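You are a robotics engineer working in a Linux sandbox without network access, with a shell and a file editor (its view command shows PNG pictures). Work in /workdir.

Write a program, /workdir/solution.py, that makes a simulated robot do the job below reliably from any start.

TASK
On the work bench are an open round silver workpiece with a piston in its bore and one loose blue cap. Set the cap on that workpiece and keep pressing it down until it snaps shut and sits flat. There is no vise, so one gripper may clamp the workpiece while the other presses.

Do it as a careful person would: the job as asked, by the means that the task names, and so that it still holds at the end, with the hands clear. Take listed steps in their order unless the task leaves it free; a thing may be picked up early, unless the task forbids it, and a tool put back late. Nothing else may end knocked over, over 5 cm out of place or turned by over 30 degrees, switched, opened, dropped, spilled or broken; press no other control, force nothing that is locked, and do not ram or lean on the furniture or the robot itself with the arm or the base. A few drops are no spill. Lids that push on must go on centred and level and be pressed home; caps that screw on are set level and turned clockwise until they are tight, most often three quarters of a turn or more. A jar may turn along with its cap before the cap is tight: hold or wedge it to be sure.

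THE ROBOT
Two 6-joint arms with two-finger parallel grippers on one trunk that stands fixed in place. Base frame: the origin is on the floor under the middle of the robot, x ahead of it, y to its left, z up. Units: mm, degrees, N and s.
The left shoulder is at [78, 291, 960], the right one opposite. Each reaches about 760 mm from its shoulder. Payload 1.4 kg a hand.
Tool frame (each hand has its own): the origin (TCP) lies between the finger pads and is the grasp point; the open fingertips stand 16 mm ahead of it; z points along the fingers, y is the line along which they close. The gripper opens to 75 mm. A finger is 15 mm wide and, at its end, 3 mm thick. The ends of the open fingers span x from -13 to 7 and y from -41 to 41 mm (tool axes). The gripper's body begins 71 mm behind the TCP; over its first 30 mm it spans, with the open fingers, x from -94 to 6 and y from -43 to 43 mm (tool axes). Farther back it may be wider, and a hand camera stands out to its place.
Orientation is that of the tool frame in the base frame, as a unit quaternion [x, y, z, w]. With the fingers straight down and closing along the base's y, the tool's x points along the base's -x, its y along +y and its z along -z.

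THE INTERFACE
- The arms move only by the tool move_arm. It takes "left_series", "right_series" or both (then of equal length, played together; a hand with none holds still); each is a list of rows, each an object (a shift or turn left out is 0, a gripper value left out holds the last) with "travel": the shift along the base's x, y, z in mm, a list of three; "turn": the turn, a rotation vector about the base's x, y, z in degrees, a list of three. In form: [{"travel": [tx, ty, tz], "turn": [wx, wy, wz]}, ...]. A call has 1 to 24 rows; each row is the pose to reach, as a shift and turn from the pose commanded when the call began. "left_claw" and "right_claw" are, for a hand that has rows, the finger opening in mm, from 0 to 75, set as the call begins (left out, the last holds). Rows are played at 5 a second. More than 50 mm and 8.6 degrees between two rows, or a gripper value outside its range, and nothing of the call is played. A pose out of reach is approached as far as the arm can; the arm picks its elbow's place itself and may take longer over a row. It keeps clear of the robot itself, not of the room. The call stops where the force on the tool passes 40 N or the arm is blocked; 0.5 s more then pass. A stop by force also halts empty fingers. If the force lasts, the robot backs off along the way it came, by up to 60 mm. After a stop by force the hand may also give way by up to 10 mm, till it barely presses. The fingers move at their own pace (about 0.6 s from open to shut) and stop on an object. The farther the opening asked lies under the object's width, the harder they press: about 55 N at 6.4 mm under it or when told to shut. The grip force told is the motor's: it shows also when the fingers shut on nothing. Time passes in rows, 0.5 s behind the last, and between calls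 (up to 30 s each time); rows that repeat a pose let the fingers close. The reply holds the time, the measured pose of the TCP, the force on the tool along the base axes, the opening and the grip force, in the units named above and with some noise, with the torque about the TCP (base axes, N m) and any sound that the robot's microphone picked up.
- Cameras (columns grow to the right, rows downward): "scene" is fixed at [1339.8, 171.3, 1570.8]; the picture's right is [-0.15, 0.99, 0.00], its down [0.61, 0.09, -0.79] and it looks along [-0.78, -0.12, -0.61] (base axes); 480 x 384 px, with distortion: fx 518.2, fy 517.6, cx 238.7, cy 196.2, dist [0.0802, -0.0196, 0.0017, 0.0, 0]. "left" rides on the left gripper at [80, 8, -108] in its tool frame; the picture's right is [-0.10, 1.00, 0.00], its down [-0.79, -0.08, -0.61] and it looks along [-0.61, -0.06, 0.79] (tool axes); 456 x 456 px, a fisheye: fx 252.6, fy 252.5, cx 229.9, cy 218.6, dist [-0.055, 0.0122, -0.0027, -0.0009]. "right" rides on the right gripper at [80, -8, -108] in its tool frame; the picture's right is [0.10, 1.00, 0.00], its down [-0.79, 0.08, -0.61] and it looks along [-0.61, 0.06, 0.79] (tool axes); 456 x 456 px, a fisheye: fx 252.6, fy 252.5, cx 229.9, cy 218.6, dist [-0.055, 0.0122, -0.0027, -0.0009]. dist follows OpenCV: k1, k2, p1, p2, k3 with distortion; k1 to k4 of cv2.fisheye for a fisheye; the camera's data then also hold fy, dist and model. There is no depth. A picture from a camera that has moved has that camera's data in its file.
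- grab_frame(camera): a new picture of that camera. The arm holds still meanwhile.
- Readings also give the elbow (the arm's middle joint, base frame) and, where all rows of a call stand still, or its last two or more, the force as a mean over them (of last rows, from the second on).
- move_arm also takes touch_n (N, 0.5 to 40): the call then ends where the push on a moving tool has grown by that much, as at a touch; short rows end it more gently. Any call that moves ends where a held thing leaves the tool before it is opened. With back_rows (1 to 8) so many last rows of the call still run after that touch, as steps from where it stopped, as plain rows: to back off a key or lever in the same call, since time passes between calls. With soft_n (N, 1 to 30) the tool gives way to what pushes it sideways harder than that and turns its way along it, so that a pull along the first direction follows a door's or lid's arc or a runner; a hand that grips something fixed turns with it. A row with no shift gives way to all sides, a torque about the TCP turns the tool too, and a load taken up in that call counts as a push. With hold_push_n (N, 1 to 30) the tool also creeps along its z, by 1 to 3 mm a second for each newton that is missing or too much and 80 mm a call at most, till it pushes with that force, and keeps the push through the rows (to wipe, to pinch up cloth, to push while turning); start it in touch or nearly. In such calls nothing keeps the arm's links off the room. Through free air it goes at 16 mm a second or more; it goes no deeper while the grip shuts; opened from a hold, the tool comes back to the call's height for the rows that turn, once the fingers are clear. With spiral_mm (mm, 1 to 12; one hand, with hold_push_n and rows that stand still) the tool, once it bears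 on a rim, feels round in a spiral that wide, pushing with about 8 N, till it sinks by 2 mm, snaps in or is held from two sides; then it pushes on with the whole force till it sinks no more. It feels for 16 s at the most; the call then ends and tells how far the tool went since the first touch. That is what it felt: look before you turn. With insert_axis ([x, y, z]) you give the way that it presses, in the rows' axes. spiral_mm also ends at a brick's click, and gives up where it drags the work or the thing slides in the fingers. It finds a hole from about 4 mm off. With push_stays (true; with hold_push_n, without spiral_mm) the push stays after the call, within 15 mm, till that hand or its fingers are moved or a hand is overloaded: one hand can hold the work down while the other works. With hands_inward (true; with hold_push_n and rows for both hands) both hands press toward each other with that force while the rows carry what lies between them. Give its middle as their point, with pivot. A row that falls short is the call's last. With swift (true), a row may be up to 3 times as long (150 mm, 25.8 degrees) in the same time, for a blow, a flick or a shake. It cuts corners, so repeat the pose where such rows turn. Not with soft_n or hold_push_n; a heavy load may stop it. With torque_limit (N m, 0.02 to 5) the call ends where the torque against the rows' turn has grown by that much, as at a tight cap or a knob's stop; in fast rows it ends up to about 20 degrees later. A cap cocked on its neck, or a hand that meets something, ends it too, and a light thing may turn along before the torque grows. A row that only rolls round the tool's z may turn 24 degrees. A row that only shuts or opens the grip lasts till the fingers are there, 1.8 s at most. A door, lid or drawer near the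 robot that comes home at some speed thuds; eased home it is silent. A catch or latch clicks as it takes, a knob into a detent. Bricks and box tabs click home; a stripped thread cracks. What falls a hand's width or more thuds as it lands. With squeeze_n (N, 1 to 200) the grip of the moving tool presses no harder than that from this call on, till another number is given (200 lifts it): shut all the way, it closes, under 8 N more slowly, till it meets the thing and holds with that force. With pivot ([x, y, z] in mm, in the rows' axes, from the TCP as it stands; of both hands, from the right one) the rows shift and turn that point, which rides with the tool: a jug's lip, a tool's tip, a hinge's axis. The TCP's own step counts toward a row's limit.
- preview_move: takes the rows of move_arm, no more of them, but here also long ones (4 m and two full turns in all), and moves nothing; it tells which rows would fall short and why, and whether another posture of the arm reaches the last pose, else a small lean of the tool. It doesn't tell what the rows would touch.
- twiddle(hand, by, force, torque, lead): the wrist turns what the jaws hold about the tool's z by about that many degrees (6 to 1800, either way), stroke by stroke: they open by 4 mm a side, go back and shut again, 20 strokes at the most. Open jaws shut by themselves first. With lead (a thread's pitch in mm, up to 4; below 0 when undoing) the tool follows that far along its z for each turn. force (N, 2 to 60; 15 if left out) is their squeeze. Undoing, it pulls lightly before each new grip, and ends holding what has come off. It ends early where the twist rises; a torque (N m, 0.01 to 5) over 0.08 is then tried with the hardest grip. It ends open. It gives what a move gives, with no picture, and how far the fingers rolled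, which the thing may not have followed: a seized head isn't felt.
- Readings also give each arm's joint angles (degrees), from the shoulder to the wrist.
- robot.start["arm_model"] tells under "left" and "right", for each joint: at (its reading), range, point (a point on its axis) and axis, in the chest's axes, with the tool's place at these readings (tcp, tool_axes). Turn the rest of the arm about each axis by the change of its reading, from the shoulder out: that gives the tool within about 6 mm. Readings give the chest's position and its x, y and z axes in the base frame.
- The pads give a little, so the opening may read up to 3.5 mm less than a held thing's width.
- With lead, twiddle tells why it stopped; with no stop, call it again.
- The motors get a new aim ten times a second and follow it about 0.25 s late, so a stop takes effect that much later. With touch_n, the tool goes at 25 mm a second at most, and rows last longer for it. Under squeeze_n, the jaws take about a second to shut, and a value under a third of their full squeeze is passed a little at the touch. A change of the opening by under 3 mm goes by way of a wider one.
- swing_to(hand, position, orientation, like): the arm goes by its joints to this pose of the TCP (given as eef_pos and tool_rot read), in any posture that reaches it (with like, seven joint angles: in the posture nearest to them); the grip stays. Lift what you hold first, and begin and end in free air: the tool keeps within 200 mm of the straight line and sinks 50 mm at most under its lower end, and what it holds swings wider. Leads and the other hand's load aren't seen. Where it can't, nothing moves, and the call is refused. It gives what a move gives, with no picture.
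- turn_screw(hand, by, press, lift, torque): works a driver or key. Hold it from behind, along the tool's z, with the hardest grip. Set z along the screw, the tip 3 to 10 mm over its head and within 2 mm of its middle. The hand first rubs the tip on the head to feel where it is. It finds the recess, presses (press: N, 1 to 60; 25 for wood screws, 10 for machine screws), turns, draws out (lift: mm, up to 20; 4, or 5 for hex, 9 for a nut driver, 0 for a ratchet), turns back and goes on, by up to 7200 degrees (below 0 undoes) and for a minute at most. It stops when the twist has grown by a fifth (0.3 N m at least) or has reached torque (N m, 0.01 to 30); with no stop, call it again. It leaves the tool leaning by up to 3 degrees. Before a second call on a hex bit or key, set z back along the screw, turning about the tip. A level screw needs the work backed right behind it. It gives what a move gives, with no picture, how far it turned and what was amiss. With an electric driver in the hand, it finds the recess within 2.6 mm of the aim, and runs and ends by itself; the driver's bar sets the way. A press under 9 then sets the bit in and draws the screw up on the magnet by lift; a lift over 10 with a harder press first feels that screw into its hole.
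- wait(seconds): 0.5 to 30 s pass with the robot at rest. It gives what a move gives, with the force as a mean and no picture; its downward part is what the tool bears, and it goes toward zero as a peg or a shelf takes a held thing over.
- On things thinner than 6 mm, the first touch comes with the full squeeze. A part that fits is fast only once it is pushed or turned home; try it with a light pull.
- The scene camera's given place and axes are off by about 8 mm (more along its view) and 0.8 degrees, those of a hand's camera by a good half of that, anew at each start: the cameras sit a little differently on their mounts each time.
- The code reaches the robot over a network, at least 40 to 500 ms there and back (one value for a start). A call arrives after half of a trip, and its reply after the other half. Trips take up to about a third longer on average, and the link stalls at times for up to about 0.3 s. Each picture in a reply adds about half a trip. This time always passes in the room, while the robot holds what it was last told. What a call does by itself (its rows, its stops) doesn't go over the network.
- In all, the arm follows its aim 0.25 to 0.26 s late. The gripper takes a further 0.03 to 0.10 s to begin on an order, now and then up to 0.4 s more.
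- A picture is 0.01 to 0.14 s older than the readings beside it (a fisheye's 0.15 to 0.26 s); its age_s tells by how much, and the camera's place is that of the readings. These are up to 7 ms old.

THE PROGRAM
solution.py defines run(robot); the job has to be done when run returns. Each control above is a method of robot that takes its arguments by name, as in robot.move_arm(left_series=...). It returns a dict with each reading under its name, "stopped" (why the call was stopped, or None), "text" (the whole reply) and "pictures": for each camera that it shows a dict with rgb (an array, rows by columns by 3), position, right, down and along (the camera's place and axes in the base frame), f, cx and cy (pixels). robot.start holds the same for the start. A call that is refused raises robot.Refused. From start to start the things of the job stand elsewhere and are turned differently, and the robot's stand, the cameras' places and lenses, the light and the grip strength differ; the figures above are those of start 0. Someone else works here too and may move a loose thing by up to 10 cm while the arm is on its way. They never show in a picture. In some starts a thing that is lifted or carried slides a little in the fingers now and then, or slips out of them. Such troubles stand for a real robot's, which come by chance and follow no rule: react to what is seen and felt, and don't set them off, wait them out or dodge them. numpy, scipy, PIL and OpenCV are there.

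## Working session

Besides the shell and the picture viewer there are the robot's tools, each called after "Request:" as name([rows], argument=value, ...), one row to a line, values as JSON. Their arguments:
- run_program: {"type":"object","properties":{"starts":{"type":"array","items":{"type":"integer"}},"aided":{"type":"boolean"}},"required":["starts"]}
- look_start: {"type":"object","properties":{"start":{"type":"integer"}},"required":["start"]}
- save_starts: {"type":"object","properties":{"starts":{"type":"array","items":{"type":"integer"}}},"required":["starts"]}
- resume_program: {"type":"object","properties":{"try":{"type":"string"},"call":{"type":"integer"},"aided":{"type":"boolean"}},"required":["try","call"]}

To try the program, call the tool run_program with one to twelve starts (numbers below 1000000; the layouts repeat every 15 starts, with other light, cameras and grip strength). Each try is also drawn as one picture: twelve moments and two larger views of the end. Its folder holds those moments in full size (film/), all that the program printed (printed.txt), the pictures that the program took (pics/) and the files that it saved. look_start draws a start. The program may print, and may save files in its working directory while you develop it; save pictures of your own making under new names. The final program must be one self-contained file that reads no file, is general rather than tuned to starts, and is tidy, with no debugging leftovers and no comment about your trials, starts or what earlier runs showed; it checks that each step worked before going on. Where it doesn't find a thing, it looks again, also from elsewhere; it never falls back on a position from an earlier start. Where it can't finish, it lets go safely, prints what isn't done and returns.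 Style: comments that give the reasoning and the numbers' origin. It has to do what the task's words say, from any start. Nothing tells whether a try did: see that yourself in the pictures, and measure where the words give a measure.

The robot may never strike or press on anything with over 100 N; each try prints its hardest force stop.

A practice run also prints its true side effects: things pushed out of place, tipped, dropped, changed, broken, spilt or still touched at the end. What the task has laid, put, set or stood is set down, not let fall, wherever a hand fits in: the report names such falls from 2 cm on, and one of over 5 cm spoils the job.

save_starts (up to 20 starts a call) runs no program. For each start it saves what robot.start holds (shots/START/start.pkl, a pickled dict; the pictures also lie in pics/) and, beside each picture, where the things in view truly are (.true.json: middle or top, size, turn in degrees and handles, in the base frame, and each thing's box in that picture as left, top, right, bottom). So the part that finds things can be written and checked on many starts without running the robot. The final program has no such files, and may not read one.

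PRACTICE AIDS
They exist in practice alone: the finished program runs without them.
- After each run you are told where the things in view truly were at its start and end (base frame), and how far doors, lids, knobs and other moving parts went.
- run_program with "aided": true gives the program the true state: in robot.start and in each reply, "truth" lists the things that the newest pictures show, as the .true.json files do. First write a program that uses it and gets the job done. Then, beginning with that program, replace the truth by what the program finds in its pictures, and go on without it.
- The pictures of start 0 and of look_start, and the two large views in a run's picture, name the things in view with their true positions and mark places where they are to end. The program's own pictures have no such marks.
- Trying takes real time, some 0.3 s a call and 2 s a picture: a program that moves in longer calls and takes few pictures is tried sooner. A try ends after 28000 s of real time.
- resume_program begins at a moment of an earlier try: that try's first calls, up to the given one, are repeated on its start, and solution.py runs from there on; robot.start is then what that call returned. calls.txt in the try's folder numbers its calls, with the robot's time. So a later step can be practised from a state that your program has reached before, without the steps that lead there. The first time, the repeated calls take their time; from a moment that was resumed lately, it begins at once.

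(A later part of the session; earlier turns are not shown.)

```bash
cd /workdir/work; cat build.sh; wc -l p*.py dev.py; cat p0_head.py p1_camera.py p2_motion.py
```

```text
#!/bin/sh
cd /workdir
cat work/p[0-5]_*.py work/dev.py > solution.py
python3 -m py_compile solution.py
    8 p0_head.py
  129 p1_camera.py
  273 p2_motion.py
  116 p3_parts.py
  112 p4_work.py
  486 p5_job.py
   32 dev.py
 1156 total
"""Set the blue cap on the silver workpiece and press it home."""
import cv2
import numpy as np
from scipy.ndimage import gaussian_filter, map_coordinates
from scipy.optimize import least_squares, minimize
from scipy.spatial.transform import Rotation

UP = np.array([0.0, 0.0, 1.0])


def unit(v):
    return v / np.linalg.norm(v, axis=-1, keepdims=True)


def level(v):
    """The horizontal part of a vector."""
    return v * np.array([1.0, 1.0, 0.0])


def tilt(axis):
    """Degrees from the vertical."""
    return np.degrees(np.arccos(min(axis[2], 1.0)))


def turn(rotvec):
    return Rotation.from_rotvec(rotvec).as_matrix()


# ---------------------------------------------------------------- pictures

def camera_pose(picture):
    axes = np.column_stack([picture["right"], picture["down"], picture["along"]])
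    return np.array(picture["position"], float), Rotation.from_matrix(axes).as_matrix()


class View:
    """One picture with its camera, at the given pose or at a corrected one."""

    def __init__(self, picture, pose=None):
        self.rgb = picture["rgb"].astype(np.float32)
        self.eye, self.axes = pose or camera_pose(picture)
        self.focal = np.array([picture["f"], picture["fy"]])
        self.centre = np.array([picture["cx"], picture["cy"]])
        self.dist = np.array(picture["dist"], float)
        self.fisheye = picture["model"] == "fisheye"
        self.grey = gaussian_filter(self.rgb.mean(2), 0.5)

    def project(self, points):
        x, y, z = np.moveaxis((points - self.eye) @ self.axes, -1, 0)
        k = self.dist
        if self.fisheye:
            radius = np.hypot(x, y) + 1e-9
            angle = np.arctan2(radius, z)
            scale = angle * np.polyval([k[3], k[2], k[1], k[0], 1.0], angle ** 2) / radius
            u, v = x * scale, y * scale
        else:
            x, y = x / z, y / z
            r2 = x * x + y * y
            scale = np.polyval([k[4], k[1], k[0], 1.0], r2)
            u = x * scale + 2 * k[2] * x * y + k[3] * (r2 + 2 * x * x)
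            v = y * scale + 2 * k[3] * x * y + k[2] * (r2 + 2 * y * y)
        return np.stack([u, v], -1) * self.focal + self.centre

    def rays(self, pixels):
        undistort = cv2.fisheye.undistortPoints if self.fisheye else cv2.undistortPoints
        lens = np.array([[self.focal[0], 0, self.centre[0]], [0, self.focal[1], self.centre[1]], [0, 0, 1]])
        flat = undistort(np.array(pixels, float).reshape(-1, 1, 2), lens, self.dist)[:, 0]
        return unit(np.c_[flat, np.ones(len(flat))] @ self.axes.T)

    def outline(self, points, tangents):
        """Pixels of points on a curve, and the curve's normals in the picture (to its left)."""
        pixels = self.project(points)
        run = unit(self.project(points + 0.2 * tangents) - pixels)
        return pixels, np.stack([run[..., 1], -run[..., 0]], -1)


def sample(image, pixels):
    return map_coordinates(image, [pixels[..., 1], pixels[..., 0]], order=1, mode="nearest")


def rise(image, pixels, normals, half=0.7):
    """How much the image grows across an edge, along its normals."""
    return sample(image, pixels + half * normals) - sample(image, pixels - half * normals)


def snap_to_edges(image, pixels, normals, reach):
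    """For each outline point the steepest rise within `reach` pixels: its place and its height."""
    steps = np.arange(-reach, reach + 0.01, 0.25)
    rises = rise(image, pixels[:, None] + steps[:, None] * normals[:, None], normals[:, None])
    height = rises.max(1)
    # The middle of the peak's upper part is steadier than its very top.
    peak = np.clip(rises - 0.6 * height[:, None], 0, None) * (np.abs(steps - steps[rises.argmax(1), None]) < 1.6)
    found = (peak * steps).sum(1) / (peak.sum(1) + 1e-9)
    return pixels + found[:, None] * normals, height


# ---------------------------------------------------------------- the fingers

def finger_outline(opening):
    """Points and tangents (tool frame) of the fingertips' outline as the hand's camera sees it.
    Measured in its pictures: the end is 12 mm wide and 2.7 mm thick; going back, the finger
    thickens by 0.18 and widens by 0.78 mm a mm."""
    points, tangents = [], []
    for side in (1, -1):
        inner = side * opening / 2
        corners = np.array([[-6 - 0.78 * 20, inner, -4], [-6, inner, 16], [6, inner, 16],
                            [6, inner + side * 2.7, 16], [6, inner + side * (2.7 + 0.18 * 22), -6]])
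        for a, b, count in zip(corners, corners[1:], (12, 4, 3, 12)):
            points += [a + (b - a) * (i + 0.5) / count for i in range(count)]
            tangents += [side * unit(b - a)] * count
    return np.array(points), np.array(tangents)


def find_mount(view, pose, opening):
    """The camera sits some mm off on its mount. Find the offset (camera axes) that puts the dark,
    open fingers where the picture shows them, and the share of their outline that agrees."""
    points, tangents = finger_outline(opening)
    points, tangents = pose[0] + points @ pose[1].T, tangents @ pose[1].T
    normals = view.outline(points, tangents)[1]
    shade = np.log(view.grey + 8)
    steps = np.arange(-12.0, 12.1, 0.75)
    grid = np.stack(np.meshgrid(steps, steps, np.arange(-13.5, 13.6, 1.5)), -1).reshape(-1, 3)
    pixels = view.project(points - (grid @ view.axes.T)[:, None])
    mount = grid[np.clip(rise(shade, pixels, normals, 1.3), -0.3, 0.3).mean(1).argmax()]

    def drawn(p):     # the offset, and a small roll of the picture about the fingertips
        middle = points.mean(0)
        return view.project(middle + (points - middle) @ turn(view.axes[:, 2] * p[3]).T - view.axes @ p[:3])

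    p = np.r_[mount, 0.0]
    for reach in (2.5, 1.5):
        edges, height = snap_to_edges(view.grey, drawn(p), normals, reach)
        weight = np.clip(height / 8, 0, 1)
        p = least_squares(lambda q: np.r_[weight * ((drawn(q) - edges) * normals).sum(1), 20 * q[3]],
                          p, loss="soft_l1", f_scale=0.3, x_scale=[1, 1, 1, 0.01]).x
    agrees = (np.abs(((drawn(p) - edges) * normals).sum(1)) < 0.7) & (height > 4)
    return p[:3], agrees.mean()


# ---------------------------------------------------------------- moving

JOINTS = [0, 1, 3, 4, 5, 6]      # the readings hold a dummy third joint
# N m per radian with which a joint is pulled toward its aim, from how the arm gives under load.
JOINT_STIFFNESS = np.array([80.0, 80.0, 80.0, 10.0, 10.0, 10.0])
LEAN_COST = 200.0
ROW_MM, ROW_DEG, MAX_ROWS = 42.0, 7.0, 24     # inside move_arm's 50 mm and 8.6 degrees a row


class Setback(Exception):
    """A step did not work; the job goes on from a fresh look."""


class Lost(Setback):
    """A part is not where it was, nor near there."""


def turn_between(start, end):
    return Rotation.from_matrix(end @ start.T).as_rotvec()


def pose_gap(start, end):
    return np.r_[end[0] - start[0], turn_between(start[1], end[1])]


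def shifted(pose, step):
    return pose[0] + step[:3], turn(step[3:]) @ pose[1]


class Arm:
    """One arm: its kinematics, its camera, its last readings and the pose it was last told to take.

    The hand truly lies up to 30 mm and 6 degrees from its readings. The shift does no harm as long
    as the hand steers by its own camera. The turn is learnt from the level cap and kept in `skew`."""

    def __init__(self, side, start):
        self.side = side
        model = start["arm_model"][side]
        chest, axes = np.array(start["chest position"]), np.array(start["chest axes"])
        self.at = np.radians(model["at"])[JOINTS]
        self.points = chest + np.array(model["point"])[JOINTS] @ axes
        self.axes = unit(np.array(model["axis"])[JOINTS] @ axes)
        self.tool = (chest + np.array(model["tcp"]) @ axes,
                     Rotation.from_matrix((np.array(model["tool_axes"]) @ axes).T).as_matrix())
        self.foot, shoulder, elbow, wrist = self.points[:4]
        self.shoulder = np.linalg.norm(level(shoulder - self.foot)), shoulder[2]
        self.span = np.linalg.norm(elbow - shoulder) + np.linalg.norm(wrist - elbow)
        from_wrist = self.tool[0] - wrist
        along = from_wrist @ self.tool[1][:, 2]
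        self.from_wrist = np.array([np.sqrt(from_wrist @ from_wrist - along ** 2), 0.0, along])
        self.outward = np.array([0.0, np.sign(self.foot[1]), 0.0])
        self.read(start)
        self.aim = self.home = self.pose
        eye, eye_axes = camera_pose(start["pictures"][side])
        self.camera = (eye - self.pose[0]) @ self.pose[1], self.pose[1].T @ eye_axes      # in the tool frame
        self.mount, self.mount_agreement, self.skew = np.zeros(3), 0.0, np.eye(3)

    def read(self, reply):
        self.pose = (np.array(reply[self.side + "_eef_pos"]),
                     Rotation.from_quat(reply[self.side + "_tool_rot"]).as_matrix())
        self.angles = np.radians(reply[self.side + "_joint angles"])[JOINTS]
        self.force = np.array(reply[self.side + "_force"])
        self.opening = reply[self.side + "_grip_width"]

    @property
    def tcp(self):
        return self.pose[0]

    @property
    def hand(self):
        """The tool's axes as they truly lie."""
        return self.pose[1] @ self.skew

    def pose_in(self, picture):
        """The tool's pose as it read when the hand took this picture."""
        eye, eye_axes = camera_pose(picture)
        axes = eye_axes @ self.camera[1].T
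        return eye - axes @ self.camera[0], axes

    def view(self, picture):
        """The hand's picture with its camera where it truly was."""
        tcp, axes = self.pose_in(picture)
        hand = axes @ self.skew
        return View(picture, (tcp + hand @ (self.camera[0] + self.camera[1] @ self.mount), hand @ self.camera[1]))

    def calibrate(self, picture):
        """Learn the camera's seat from the open fingers, if they show better than before."""
        offset, agreement = find_mount(self.view(picture), (self.tcp, self.hand), self.opening)
        if agreement > max(self.mount_agreement, 0.5):
            self.mount, self.mount_agreement = self.mount + offset, agreement
        dbg('mount', self.side, self.mount, '%.2f' % agreement)  # DEV

    def level_by(self, cap):
        """Learn the skew from a cap that truly lies level, unless that would make it over 10 degrees.
        Gives the cap's top as it then lies."""
        tip = turn(np.cross(cap.axis, UP))
        skew = self.pose[1].T @ tip @ self.hand
        if np.degrees(Rotation.from_matrix(skew).magnitude()) > 10:
            return cap.top
        self.skew = skew
        return self.tcp + tip @ (cap.top - self.tcp)

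    def forward(self, angles):
        """The tool's pose at these joint angles, and its Jacobian (mm and radians)."""
        spin, shift, lines = np.eye(3), np.zeros(3), []
        for point, axis, angle in zip(self.points, self.axes, angles - self.at):
            lines.append((spin @ point + shift, spin @ axis))
            step = turn(axis * angle)
            shift, spin = shift + spin @ (point - step @ point), spin @ step
        tcp = spin @ self.tool[0] + shift
        jacobian = np.array([np.r_[np.cross(axis, tcp - point), axis] for point, axis in lines]).T
        return (tcp, spin @ self.tool[1]), jacobian

    def heading(self, place):
        return unit(level(place - self.foot))

    def distance(self, place):
        return np.linalg.norm(level(place - self.foot), axis=-1)

    def attitude(self, place, lean):
        """True tool axes with the fingers pointing away from the arm's foot, leaning that many
        degrees out of the vertical, and closing along a horizontal line."""
        ahead, lean = self.heading(place), np.radians(lean)
        z = ahead * np.sin(lean) - UP * np.cos(lean)
        y = np.cross(UP, ahead)
        return np.column_stack([np.cross(y, z), y, z])

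    def reserve(self, place, attitude):
        """How many mm the arm could still stretch with the TCP there."""
        wrist = place - attitude @ self.skew.T @ self.from_wrist
        return self.span - np.hypot(self.distance(wrist) - self.shoulder[0], wrist[2] - self.shoulder[1])

    def lean_for(self, place, point, reserve):
        """The least lean at which this point of the tool gets to the place with so much reserve."""
        for lean in np.arange(0.0, 80.0, 0.5):
            attitude = self.attitude(place, lean)
            if self.reserve(place - attitude @ point, attitude) >= reserve:
                break
        return lean

    def within_reach(self, place, attitude, reserve=3.0):
        """The place, drawn toward the arm's foot as far as that attitude demands."""
        while self.reserve(place, attitude) < reserve:
            place = place - self.heading(place) * (reserve + 0.1 - self.reserve(place, attitude))
        return place

    def aim_for(self, place, attitude):
        return self.within_reach(place, attitude), attitude @ self.skew.T

    def gentle_step(self, shift):
        """The step of the aim that shifts the TCP so with the least motion of the joints, at the
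        cost of a little lean. At a fixed lean, 1 mm outward has shoulder and elbow work against each
        other by up to 10 mm, which turns into height as soon as one of them sticks."""
        (tcp, axes), jacobian = self.forward(self.angles)
        levers = np.diag(np.maximum(np.linalg.norm(jacobian[:3], axis=0), 100.0))
        turning = np.array([[2000.0], [LEAN_COST], [2000.0]]) * (axes.T @ jacobian[3:])      # mm a radian
        terms = np.vstack([30 * jacobian[:3], levers, turning])
        return jacobian @ np.linalg.lstsq(terms, np.r_[30 * shift, np.zeros(9)], rcond=None)[0]

    def spring_for(self, newtons):
        """The step of the aim at which the soft joints press straight down with this force.
        An aim plainly below the tool would also shove it outward, by half as much again."""
        pose, jacobian = self.forward(self.angles)
        torques = jacobian[:3].T @ (-UP * newtons) / 1000.0
        return pose_gap(pose, self.forward(self.angles + torques / JOINT_STIFFNESS)[0])


class Rig:
    """Both arms behind move_arm, addressed by absolute poses."""

    def __init__(self, robot):
        self.robot = robot
        self.arms = [Arm(side, robot.start) for side in ("right", "left")]
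        self.snapped = False

    def other(self, arm):
        return self.arms[arm is self.arms[0]]

    def listen(self, reply):
        self.snapped |= any(line.startswith("heard") and "snap" in line for line in reply["text"].splitlines())
        return reply

    def picture(self, arm):
        """A new picture from the hand. The arm creeps on after a move, so its pose is renewed too."""
        reply = self.listen(self.robot.grab_frame(camera=arm.side))
        dbg_pic(self, arm.side, reply)  # DEV
        arm.pose = arm.pose_in(reply["pictures"][arm.side])
        return reply["pictures"][arm.side]

    def play(self, paths, claws=None, loaded=False, **options):
        """Take the aims of the arms in `paths` through these poses, a row each."""
        for arm, path in paths.items():
            options[arm.side + "_series"] = [{"travel": gap[:3].tolist(), "turn": np.degrees(gap[3:]).tolist()}
                                             for gap in (pose_gap(arm.aim, pose) for pose in path)]
        for arm, opening in (claws or {}).items():
            options[arm.side + "_claw"] = float(opening)
        try:
            reply = self.listen(self.robot.move_arm(**options))
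        except self.robot.Refused as refusal:
            raise Setback(str(refusal))
        for arm in self.arms:
            arm.read(reply)
        for arm, path in paths.items():
            # Friction leaves a free arm up to 26 mm and 3 degrees off its aim. More than that,
            # or a stop, means that the robot has cut the aim back to about where the tool is.
            miss = pose_gap(arm.pose, path[-1])
            astray = np.linalg.norm(miss[:3]) > 36 or np.degrees(np.linalg.norm(miss[3:])) > 5
            arm.aim = arm.pose if reply["stopped"] or (astray and not loaded) else path[-1]
        dbg_move(self, paths, reply)  # DEV
        if reply["stopped"]:
            raise Setback(reply["stopped"])

    def move(self, aims, claws=None, row_mm=ROW_MM, rest=2, **options):
        """Take the aims straight to new poses, and rest there for some rows. After a long move the
        hand sways on in the joints' play for a second more, which the readings don't show."""
        gaps = {arm: pose_gap(arm.aim, aim) for arm, aim in aims.items()}
        if any(np.linalg.norm(gap[:3]) > 25 for gap in gaps.values()) and not options.get("loaded"):
            rest += 6
        rows = max(max(np.linalg.norm(gap[:3]) / row_mm, np.degrees(np.linalg.norm(gap[3:])) / ROW_DEG, 1.0)
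                   for gap in gaps.values())
        shares = np.r_[np.linspace(0.0, 1.0, int(np.ceil(rows)) + 1)[1:], np.ones(rest)]
        paths = {arm: [shifted(arm.aim, gap * share) for share in shares] for arm, gap in gaps.items()}
        for first in range(0, len(shares), MAX_ROWS):
            self.play({arm: path[first:first + MAX_ROWS] for arm, path in paths.items()}, claws, **options)

    def nudge(self, arm, step, **options):
        """Shift the aim by a few mm, gently: a jerk makes the sticking joints jump."""
        self.move({arm: (arm.aim[0] + step, arm.aim[1])}, row_mm=3.0, **options)

    def swing(self, arm, place):
        """Head for a place by the first joint alone, which keeps the tool's height and reach."""
        spin = turn(np.cross(arm.heading(arm.tcp), arm.heading(place)))
        self.move({arm: (arm.foot + spin @ (arm.aim[0] - arm.foot), spin @ arm.aim[1])}, row_mm=8.0)

    def bear(self, arm, newtons):
        """Let the tool bear straight down with a light force, or with none."""
        self.move({arm: shifted(arm.pose, arm.spring_for(newtons))}, row_mm=5.0, loaded=True)

    def stroke(self, arm, newtons):
        """Press straight down with a force that rises, stays for a second and eases off again.
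        This takes one call, since an arm that stays under such a load counts as blocked."""
        pushes = np.r_[np.linspace(4.0, newtons, 9), np.full(4, newtons), np.linspace(newtons, 3.0, 9), 3.0, 3.0]
        self.play({arm: [shifted(arm.pose, arm.spring_for(push)) for push in pushes]}, loaded=True)

    def go(self, arm, place, attitude, within=(3.0, 4.0), row_mm=20.0, **options):
        """Bring the TCP to a place in free air, within so many mm (sideways, in height).
        Friction holds the tool up to 3 mm beside its aim and 15 mm above or below it,
        so the aim is moved on by what the readings still lack."""
        place, axes = arm.aim_for(place, attitude)
        way = place - arm.tcp
        if np.linalg.norm(way) > 12 or np.degrees(np.linalg.norm(turn_between(arm.aim[1], axes))) > 1.0:
            self.move({arm: (place, axes)}, row_mm=row_mm, **options)
        stuck = False
        for _ in range(16):
            miss, height = place - arm.tcp, arm.tcp[2]
            off_height = abs(miss[2]) > within[1]
            if np.linalg.norm(miss[:2]) < within[0] and not off_height:
                return
            lift = 0.6 * miss[2] + 2.0 * np.sign(miss[2]) * (stuck and off_height)
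            self.nudge(arm, np.clip(0.8 * level(miss) + UP * lift, -6.0, 6.0))
            stuck = abs(arm.tcp[2] - height) < 0.7
            if np.linalg.norm(arm.aim[0] - arm.tcp) > 32:
                raise Setback("the %s hand is held up" % arm.side)

    def lower(self, arm, place):
        """Come straight down in small steps until the TCP is there or something bears it."""
        for _ in range(30):
            miss = place - arm.tcp
            if miss[2] > -0.5 or arm.tcp[2] - arm.aim[0][2] > 21:
                return
            self.nudge(arm, 0.6 * level(miss) - UP * np.clip(-0.4 * miss[2], 2.5, 6.0))
```

```bash
cd /workdir/work; cat p5_job.py
```

```text
# ---------------------------------------------------------------- the job

APEX = np.array([6.0, 0.0, 16.0])     # the lowest corner of the leaning fingertips (tool frame)
# The corner is aimed 5.6 mm below the disc's top (it sags 1 mm more as the fingers shut) and 2 mm
# past its middle, so that the flat of the pads bears. Less deep than GOOD_DEPTHS the hold is
# slight; deeper, the fingertips land on the rim before the cap is home.
GRIP_DEPTH, GRIP_PAST, GOOD_DEPTHS = 5.6, 2.0, (4.4, 8.0)
OPEN = 66.0
# The pads hold 0.6 N for each newton of squeeze. Held loosely, the cap swivels under 3 N at its edge.
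FIRM, LOOSE = 30.0, 9.0
# The hand leans outward to reach. Its camera hangs under it: at 52 degrees that clears the bench by
# 7 mm when the cap is taken, and at 61 degrees by as much when the cap lies on the workpiece.
LEAST_LEAN, BENCH_LEAN, WORK_LEAN = 32.0, 52.0, 61.0
CLEARANCE = 17.0                 # over the rim in carrying: a cap that slips out then falls 42 mm
# Qualities. Other blue things and other edges score less than the first two; the last does for a
# workpiece that shows just where it was.
CAP_SEEN, WORK_SEEN, WORK_STILL_THERE = 0.7, 0.53, 0.42
# Along the line of sight the workpiece may seem 3 mm nearer or 4 mm farther than it is, but the bore
# takes the spigot from just 2 mm off. So the cap is landed to one side and drawn across the bore,
# from and to these mm beyond its middle: outward, and at a second try inward.
SWEEPS = ((-7.5, 3.5), (3.5, -9.0))
PUSHES = (13.0, 18.0, 24.0)      # the snap takes under 10 N, and the workpiece stays put under 24
ATTEMPTS = 10


class Unfinished(Exception):
    """The job can't be done."""


class Job:
    def __init__(self, robot):
        self.rig = Rig(robot)
        self.arm = self.rig.arms[0]      # the one at work
        self.cap = self.work = None      # the middles of their tops, as last seen standing
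        self.held = None                 # the cap's top and axis in the tool frame
        self.bench_picture = None        # the bench round the cap, before it was taken
        self.landings = self.handovers = 0

    # ---- looking

    def plausible(self, tops):
        """Whether parts there lie below the resting hands and not far beyond their reach."""
        return np.any([(arm.distance(tops) < 820) & (tops[..., 2] < arm.home[0][2] - 80) for arm in self.rig.arms], 0)

    def caps_in(self, view):
        return [cap for cap in find_caps(view) if self.plausible(cap.top)]

    def seek_work(self, view, around, within, heights):
        """A wide search, kept to what stands on the bench and within reach."""
        def allowed(tops):
            on_bench = bench_share(view, around - UP * WORK_HEIGHT, tops - UP * WORK_HEIGHT, (30, 40)) > 0.45
            return on_bench & self.plausible(tops)

        return find_work(view, around, within, heights, allowed)

    def on_work(self, top):
        return np.linalg.norm(level(top - self.work)) < 1.5 * RADIUS

    def survey(self):
        """Find both parts roughly, with the hands at their resting height: first round the place
        where the cap last showed, then farther to the sides and nearer by."""
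        rig = self.rig
        glimpses = [cap for picture in rig.robot.start["pictures"].values() for cap in self.caps_in(View(picture))]
        if self.cap is not None:
            middle = self.cap
        elif glimpses:
            middle = max(glimpses, key=lambda cap: cap.quality).top
        else:
            middle = np.array([rig.arms[0].span + 100, 0.0, 0.0])       # in easy reach of both
        cap = None
        for aside, nearer in ((100, 0), (70, 70), (190, 0), (160, 150), (300, 30), (420, 100)):
            aims = {}
            for arm in rig.arms:
                place = level(middle) + arm.outward * aside + UP * arm.home[0][2]
                place = place - arm.heading(place) * (110 + nearer)
                aims[arm] = arm.aim_for(place, arm.attitude(place, 22.0))
            rig.move(aims, claws={arm: 75.0 for arm in rig.arms})
            views = []
            for arm in rig.arms:
                picture = rig.picture(arm)
                arm.calibrate(picture)
                views.append(arm.view(picture))
            # The nearer a thing, the better its measure.
            caps = [(found.quality / np.linalg.norm(found.top - view.eye), found.top)
                    for view in views for found in self.caps_in(view)]
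            cap = max(caps, key=lambda pair: pair[0])[1] if caps else cap
            if cap is None:
                continue
            works = [self.seek_work(view, cap + UP * (WORK_HEIGHT - CAP_HEIGHT), 400, 40) for view in views]
            work = max(works, key=lambda found: found.quality)
            dbg('survey', cap, [(w.top, round(float(w.quality), 2)) for w in works])  # DEV
            if work.quality > WORK_SEEN:
                self.cap, self.work = cap, work.top
                return
            if self.work is not None and np.linalg.norm(level(cap - self.work)) < 2.5 * RADIUS:     # hidden under it
                self.cap = cap
                return
        raise Unfinished("the %s is nowhere to be seen" % ("cap" if cap is None else "workpiece"))

    def sight_work(self, view, within, heights):
        """Measure the workpiece near its last place, else as far off as someone may have moved it."""
        near = find_work(view, self.work, within, heights)
        far = near if near.quality > WORK_SEEN else self.seek_work(view, self.work, 140, max(heights, 8))
        dbg('work', near.top, '%.2f' % near.quality, '' if far is near else (far.top, '%.2f' % far.quality))  # DEV
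        if far.quality > max(WORK_SEEN, near.quality + 0.08):
            return far
        return near if near.quality > WORK_STILL_THERE else None

    def sight_both(self):
        """Measure the loose cap and, where it shows, the workpiece. Gives the picture."""
        arm = self.arm
        picture = self.rig.picture(arm)
        if arm.mount_agreement < 0.8:
            arm.calibrate(picture)
        view = arm.view(picture)
        caps = [cap for cap in self.caps_in(view) + [fit_cap(view, self.cap)] if cap.quality > CAP_SEEN
                and np.linalg.norm(cap.top - self.cap) < 250 and abs(cap.top[2] - self.cap[2]) < 70]
        if not caps:
            raise Lost("the cap is out of sight")
        cap = max(caps, key=lambda found: found.quality - np.linalg.norm(found.top - self.cap) / 500)
        self.cap = cap.top
        dbg('cap', self.cap, np.degrees(cap.axis[:2]), '%.2f' % cap.quality, 'skew', np.degrees(Rotation.from_matrix(arm.skew).as_rotvec()), dbg_true(arm, self.cap)[1])  # DEV
        if self.on_work(cap.top):
            self.work[2] = cap.top[2] - CAP_HEIGHT
            return picture
        # On the bench the cap lies level, which shows the true vertical, and the workpiece's height.
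        # From over 200 mm its outline is too coarse for the one and gives the other to 20 mm.
        close = np.linalg.norm(cap.top - view.eye) < 200
        if close:
            self.cap = arm.level_by(cap)
            view = arm.view(picture)
        self.work[2] = self.cap[2] + WORK_HEIGHT - CAP_HEIGHT
        if view.eye[2] - self.work[2] > 40:
            work = self.sight_work(view, 60, 5 if close else 20)
            self.work = work.top if work else self.work
        return picture

    def sight_held(self):
        """Measure how the cap lies in the fingers now, for it may have slid. Gives the view."""
        arm = self.arm
        view = arm.view(self.rig.picture(arm))
        top = arm.tcp + arm.hand @ self.held[0]
        cap = fit_cap(view, top, arm.hand @ self.held[1], 0.3)
        if cap.quality < CAP_SEEN:
            cap = max([cap] + [fit_cap(view, found.top, found.axis, 0.1) for found in find_caps(view)
                               if np.linalg.norm(found.top - top) < 25], key=lambda found: found.quality)
        # The pads give, so the opening reads up to 3.5 mm under the cap's width.
        if not 2 * RADIUS - 5 < arm.opening < 2 * RADIUS + 3 or cap.quality < 0.5:
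            self.cap, self.held = top, None
            raise Setback("the cap is not in the fingers")
        self.held = (cap.top - arm.tcp) @ arm.hand, cap.axis @ arm.hand
        dbg('held', self.held[0], np.degrees(cap.axis[:2]), '%.2f' % cap.quality, 'depth %.1f' % self.grip_depth())  # DEV
        return view

    def held_cap(self):
        return Sighting(self.arm.tcp + self.arm.hand @ self.held[0], self.arm.hand @ self.held[1], 1.0)

    def grip_depth(self):
        return (self.held[0] - APEX) @ self.held[1]

    # ---- leaning

    def lean_at(self, corner):
        """The lean that gets the fingers' corner there. A nearly straight elbow steers badly,
        so it is kept bent as long as that takes no more than a moderate lean."""
        return max(self.arm.lean_for(corner, APEX, 5.0), min(self.arm.lean_for(corner, APEX, 25.0), 48.0), LEAST_LEAN)

    def lean_to_place(self):
        """The lean needed where the cap is drawn farthest over the workpiece."""
        beyond = self.arm.heading(self.work) * (GRIP_PAST + SWEEPS[0][1])
        return self.lean_at(self.work + beyond + UP * (DISC - GRIP_DEPTH))

    def choose_hand(self):
        """The hand that needs to stretch least for both parts, if it gets to the cap at all.
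        The cap lies lower, which costs as much as 25 mm more distance."""
        arms = self.rig.arms
        best = min(arms, key=lambda arm: max(arm.distance(self.cap) + 25, arm.distance(self.work)))
        if best.lean_for(self.cap - UP * GRIP_DEPTH, APEX, 4.0) <= BENCH_LEAN + 2:
            return best
        return min(arms, key=lambda arm: arm.distance(self.cap))

    def better_left_to_other(self):
        """Whether to hand the cap over by way of the bench; less readily once that has been tried."""
        return (self.lean_to_place() > WORK_LEAN + 2 * self.handovers - 1
                and self.rig.other(self.arm).distance(self.work) < self.arm.distance(self.work) - 25)

    def holding_pose(self, top, least_lean, most_lean):
        """TCP and attitude that bring the held cap's top to `top`, as level as the lean allows."""
        level_lean = np.degrees(np.arctan2(-self.held[1][0], -self.held[1][2]))
        attitude = self.arm.attitude(top, min(max(level_lean, least_lean), most_lean))
        return top - attitude @ self.held[0], attitude

    def over_work(self, height, beyond, aside=0.0):
        """The pose with the spigot that high over the rim, and the cap that far beyond the
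        workpiece's middle and to its left."""
        arm, ahead = self.arm, self.arm.heading(self.work)
        least = arm.lean_for(self.work + ahead * SWEEPS[0][1] + UP * DISC, self.held[0], 4.0)
        top = self.work + ahead * beyond + UP * (CAP_HEIGHT + height)
        top = arm.foot + turn(UP * aside / arm.distance(top)) @ (top - arm.foot)
        return self.holding_pose(top, max(least, LEAST_LEAN - 12), np.clip(least, WORK_LEAN, WORK_LEAN + 2))

    def off_work(self):
        """How far the held cap is beyond the workpiece's middle, to its left, and over its rim."""
        ahead = self.arm.heading(self.work)
        return np.array([ahead, np.cross(UP, ahead), UP]) @ (self.held_cap().top - self.work - UP * CAP_HEIGHT)

    def badly_held(self):
        """Whether the cap has slid too far in the fingers to be set on."""
        axis = self.over_work(0.0, 0.0)[1] @ self.held[1]
        return not GOOD_DEPTHS[0] - 1 < self.grip_depth() < GOOD_DEPTHS[1] + 1.2 or tilt(axis) > 16

    # ---- the steps

    def pick(self):
        """Take the cap by its sides, at the lean that it will be set on with, and lift it."""
        rig, arm = self.rig, self.arm
        place = self.cap + UP * 120 - arm.heading(self.cap) * 60
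        rig.move({arm: arm.aim_for(place, arm.attitude(place, LEAST_LEAN))}, claws={arm: OPEN})
        self.bench_picture = self.sight_both()
        heights = [48.0, 20.0]           # a fresh look from each of these
        for _ in range(10):
            corner = self.cap + arm.heading(self.cap) * GRIP_PAST - UP * GRIP_DEPTH
            most = WORK_LEAN if self.on_work(self.cap) else BENCH_LEAN
            least = arm.lean_for(corner, APEX, 4.0)
            wanted = max(self.lean_at(corner), 0.0 if self.better_left_to_other() else self.lean_to_place())
            dbg('lean least %.1f wanted %.1f to place %.1f' % (least, wanted, self.lean_to_place()))  # DEV
            if not heights and least > most + 4:
                raise Setback("the cap lies too far for the %s hand" % arm.side)
            attitude = arm.attitude(corner, min(max(least, min(wanted, most)), most + 2))
            grip = corner - attitude @ APEX
            if heights:
                rig.go(arm, grip + UP * heights.pop(0), attitude, row_mm=15.0)
            elif self.grasp(grip, attitude):
                return self.lift_clear()
            before = self.cap
            self.sight_both()
            if np.linalg.norm(level(self.cap - before)) > 20 and len(heights) < 1:     # moved: rise, then follow
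                rig.go(arm, level(arm.tcp) + UP * (grip[2] + 60), attitude, (8.0, 6.0))
                heights = [60.0, 20.0]
        raise Setback("the fingers get no good hold of the cap")

    def grasp(self, grip, attitude):
        """Shut the fingers on the cap. If the arm has crept meanwhile, open them again."""
        rig, arm = self.rig, self.arm
        rig.go(arm, grip + UP * max(0.0, min(8.0, arm.tcp[2] - grip[2])), attitude, (1.0, 3.5), row_mm=5.0)
        rig.go(arm, grip, attitude, (1.5, 1.6), row_mm=3.0)
        dbg('grip miss', arm.tcp - grip)  # DEV
        # An aim left below the tool would let it creep on down.
        slack = UP * np.clip(arm.tcp[2] - arm.aim[0][2] - 2.0, 0.0, 6.0)
        self.held = (self.cap - arm.tcp) @ arm.hand * [1, 0, 1], UP @ arm.hand
        rig.nudge(arm, slack, claws={arm: 0.0}, rest=6, squeeze_n=FIRM)
        dbg('sag', arm.tcp - grip)  # DEV
        self.sight_held()
        if GOOD_DEPTHS[0] < self.grip_depth() < GOOD_DEPTHS[1]:
            return True
        self.held = None
        rig.move({arm: arm.aim}, claws={arm: OPEN}, rest=3)
        return False

    def squeeze(self, newtons):
        self.rig.move({self.arm: self.arm.aim}, claws={self.arm: 0.0}, rest=4, loaded=True, squeeze_n=newtons)

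    def lift_clear(self):
        """Bring the held cap straight up to the height at which it is carried."""
        arm = self.arm
        self.rig.go(arm, arm.tcp + UP * (CLEARANCE - self.off_work()[2]), arm.hand, (7.0, 4.0), row_mm=8.0)

    def align(self, beyond):
        """Bring the held cap just over its landing place, by pictures that show both parts.
        False if the other hand had better go on, or if the cap must be taken anew."""
        rig, arm = self.rig, self.arm
        spread = None                    # the covariance of the workpiece's place
        for look in range(14):
            if self.better_left_to_other() or self.badly_held():
                return False
            before, aside = arm.tcp, self.off_work()[1]
            if spread is None and np.linalg.norm(self.off_work()[:2]) > 25:
                # On its way the arm may sag by more than the clearance, so it stops beside the
                # workpiece, where that also shows whole, and only then swings over it.
                rig.go(arm, *self.over_work(CLEARANCE, beyond, np.copysign(62.0, aside)), (4.0, 3.0))
            elif spread is not None and abs(aside) > 25:
                rig.swing(arm, self.work)
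                rig.go(arm, *self.over_work(CLEARANCE - 4, beyond), (3.0, 4.0), row_mm=5.0)
            elif spread is not None:
                rig.go(arm, *self.over_work(6.0, beyond), (0.7, 2.5), row_mm=3.0)
            view = self.sight_held()
            work = self.sight_work(view, *((40, 12) if spread is None else (14, 5)))
            if work is None:
                raise Lost("the workpiece is out of sight")
            # A picture gives the place to 0.4 mm across its line of sight and 3 mm along it. Earlier
            # ones still count, less by the joints' play and 3 % of the way that the hand has gone.
            ray = unit(work.top - view.eye)
            noise = 0.4 ** 2 * np.eye(3) + 3.0 ** 2 * np.outer(ray, ray)
            if np.linalg.norm(work.top - self.work) > (30 if spread is None else 14):       # moved
                self.work, spread = work.top, None
                self.lift_clear()
            elif spread is None:
                self.work, spread = work.top, noise
            else:
                spread = spread + (0.7 + 0.03 * np.linalg.norm(arm.tcp - before)) ** 2 * np.eye(3)
                gain = spread @ np.linalg.inv(spread + noise)
                self.work, spread = self.work + gain @ (work.top - self.work), spread - gain @ spread
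                dbg_offset(self, arm)  # DEV
                # The joints' play may keep the last millimetre from closing; the bore forgives it.
                if (np.abs(self.off_work() - [beyond, 0.0, 5.0]) < [2.2, 0.7 + 0.1 * look, 4.5]).all():
                    return True
        raise Setback("the cap does not come to rest over the workpiece")

    def land(self):
        """Set the cap on the rim. If the reach has made it hang askew, let it swivel until it lies flat."""
        rig, arm = self.rig, self.arm
        askew = tilt(self.held_cap().axis) > 3.0
        if askew:
            self.squeeze(LOOSE)
        # The tool trails a sinking aim by up to 9 mm.
        rig.move({arm: (arm.tcp - UP * (self.off_work()[2] + 9.0), arm.aim[1])}, row_mm=3.0, loaded=True)
        # Friction leaves 2 of these 3 N. Under much more, the cap would drag the workpiece along.
        rig.bear(arm, 3.0)
        if askew:
            self.squeeze(FIRM)
            self.sight_held()
        dbg_state(self, arm, 'landed')  # DEV

    def draw(self, first, last):
        """Draw the cap across the bore, until the spigot drops in."""
        rig, arm = self.rig, self.arm
        ahead, way = arm.heading(self.work), np.sign(last - first)
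        for _ in range(18):
            beyond, aside, height = self.off_work()
            if height < -10:
                raise Lost("there is no workpiece under the cap")
            if rig.snapped or way * (beyond - last) > -0.5:
                break
            # Friction eats the push as the arm stretches, so an outward step also goes down a little.
            step = 1.5 * way * ahead - 0.4 * aside * np.cross(UP, ahead) - 0.8 * (way > 0) * UP
            rig.nudge(arm, step, loaded=True)
            dbg_state(self, arm, ' draw', False)  # DEV
            if height < 1.0 and height - self.off_work()[2] > 1.4:        # it drops by 2 mm
                break
        dbg_state(self, arm, 'drawn')  # DEV

    def press(self):
        """Press, harder each time, until the snap was heard and the picture shows no gap."""
        rig, arm = self.rig, self.arm
        for push in PUSHES:
            rig.stroke(arm, push)
            view = self.sight_held()
            cap = self.held_cap()
            gap = gap_under(view, cap)[0]
            dbg_state(self, arm, 'pressed %d %s gap %.1f tilt %.1f' % (push, rig.snapped, gap, tilt(cap.axis)))  # DEV
            if rig.snapped and gap < 0.7:
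                return
            # Loose in the bore the cap lies level, 1 mm up. Else it is on the rim: don't force it.
            if not rig.snapped and (tilt(cap.axis) > 4.5 or abs(gap - 1.2) > 1.2):
                break
            self.squeeze(200.0)          # the full grip, so that the fingers don't slide
        if not rig.snapped:
            raise Setback("the cap has missed the bore")

    def let_go(self):
        """Take any push off, open the fingers and rise clear."""
        rig, arm = self.rig, self.arm
        rig.bear(arm, 0.5)
        rig.move({arm: arm.aim}, claws={arm: OPEN}, rest=4)
        if self.held is not None:
            self.cap, self.held = self.held_cap().top, None
        rig.move({arm: arm.aim_for(arm.tcp + UP * 60, arm.hand)}, row_mm=10.0)

    def bare_spot(self, taker):
        """A place for the cap that this hand reaches, 50 mm from the bench's edge and anything on it,
        and with a finger's room beside the workpiece: near where it lay, or nearest to the other hand."""
        arm = self.arm
        source = level(self.cap) + UP * (self.work[2] - WORK_HEIGHT)
        steps = np.arange(-160.0, 161.0, 8.0)
        spots = source + np.array([[x, y, 0.0] for x in steps for y in steps])
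        bare = bench_share(arm.view(self.bench_picture), source, spots, (15, 32, 50)) > 0.97
        spots = [spot for spot in spots[bare & (np.linalg.norm(level(spots - self.work), axis=1) > 80)]
                 if arm.reserve(spot, arm.attitude(spot, BENCH_LEAN - 3)) > 5]
        pull = 0.0 if taker is arm else 5.0
        return min(spots or [source], key=lambda spot: np.linalg.norm(spot - source) + pull * taker.distance(spot))

    def put_down(self, taker):
        """Set the cap on the bench, for that hand to take it up again."""
        rig, arm = self.rig, self.arm
        spot = self.bare_spot(taker)
        dbg('spot', spot)  # DEV
        self.lift_clear()
        rig.swing(arm, spot)
        top = spot + UP * CAP_HEIGHT
        least = arm.lean_for(top, self.held[0], 4.0)
        rig.go(arm, *self.holding_pose(top + UP * 32.0, least, BENCH_LEAN), (6.0, 9.0))
        rig.lower(arm, self.holding_pose(top - UP * 8.0, least, BENCH_LEAN)[0])
        self.let_go()

    def park(self, arm):
        if np.linalg.norm(arm.tcp - arm.home[0]) > 40:
            self.rig.move({arm: arm.home}, claws={arm: 75.0})

    # ---- the whole

    def recover(self, setback):
        """Get the hand clear after a setback, with the cap if it still has it; seek what is lost."""
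        dbg('!! setback', setback)  # DEV
        if self.held is not None:
            self.rig.bear(self.arm, 0.0)
            self.sight_held()
            self.lift_clear()
            if isinstance(setback, Lost):
                self.put_down(self.arm)
        else:
            self.let_go()
        if isinstance(setback, Lost):
            self.survey()

    def set_on(self):
        """One go at the job, from wherever the cap is."""
        if self.held is None:
            self.arm = self.choose_hand()
            self.park(self.rig.other(self.arm))
            self.pick()
        first, last = SWEEPS[self.landings % 2]
        if self.align(first):
            self.landings += 1
            self.land()
            self.draw(first, last)
            self.press()
        elif self.better_left_to_other():
            self.put_down(self.rig.other(self.arm))
            self.handovers += 1
        else:
            self.put_down(self.arm)

    def persist(self):
        """Go at it until the cap has snapped shut, mending what goes wrong on the way."""
        self.survey()
        setback = None
        for _ in range(ATTEMPTS):
            try:
                if setback:
                    self.recover(setback)
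                setback = None
                self.set_on()
            except Setback as trouble:
                setback = trouble
            if self.rig.snapped:
                return
        raise Unfinished(setback or "the cap could not be brought to the workpiece")

    def sits_flat(self):
        """Look at the cap once it is let go: it must lie level and right on the rim."""
        view = self.arm.view(self.rig.picture(self.arm))
        cap = max(find_caps(view) + [fit_cap(view, self.cap, UP, 0.5)],
                  key=lambda found: found.quality - np.linalg.norm(found.top - self.cap) / 100)
        dbg('final', cap.top, np.degrees(cap.axis[:2]), '%.2f gap %.1f %.2f' % (cap.quality, *gap_under(view, cap)), dbg_true(self.arm, self.cap)[1])  # DEV
        return cap.quality > CAP_SEEN and tilt(cap.axis) < 5.0 and gap_under(view, cap)[0] < 1.0

    def withdraw(self):
        """Leave the cap on the bench if it is still held loose, and take the hands back."""
        steps = [self.let_go] + [lambda arm=arm: self.park(arm) for arm in self.rig.arms]
        if self.held is not None and not self.rig.snapped:
            steps[0] = lambda: self.put_down(self.arm)
        elif self.held is None:
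            del steps[0]
        for step in steps:
            try:
                step()
            except Setback as trouble:
                print("While withdrawing: %s." % trouble)


def run(robot):
    job = Job(robot)
    try:
        job.persist()
        job.let_go()
        if job.sits_flat():
            print("Done: the cap has snapped shut and sits flat.")
        else:
            print("The cap was heard to snap shut, but the picture does not confirm that it sits flat.")
    except (Unfinished, Setback) as reason:
        print("Not done: %s." % reason)
    finally:  # DEV
        dbg_save()  # DEV
    job.withdraw()
```

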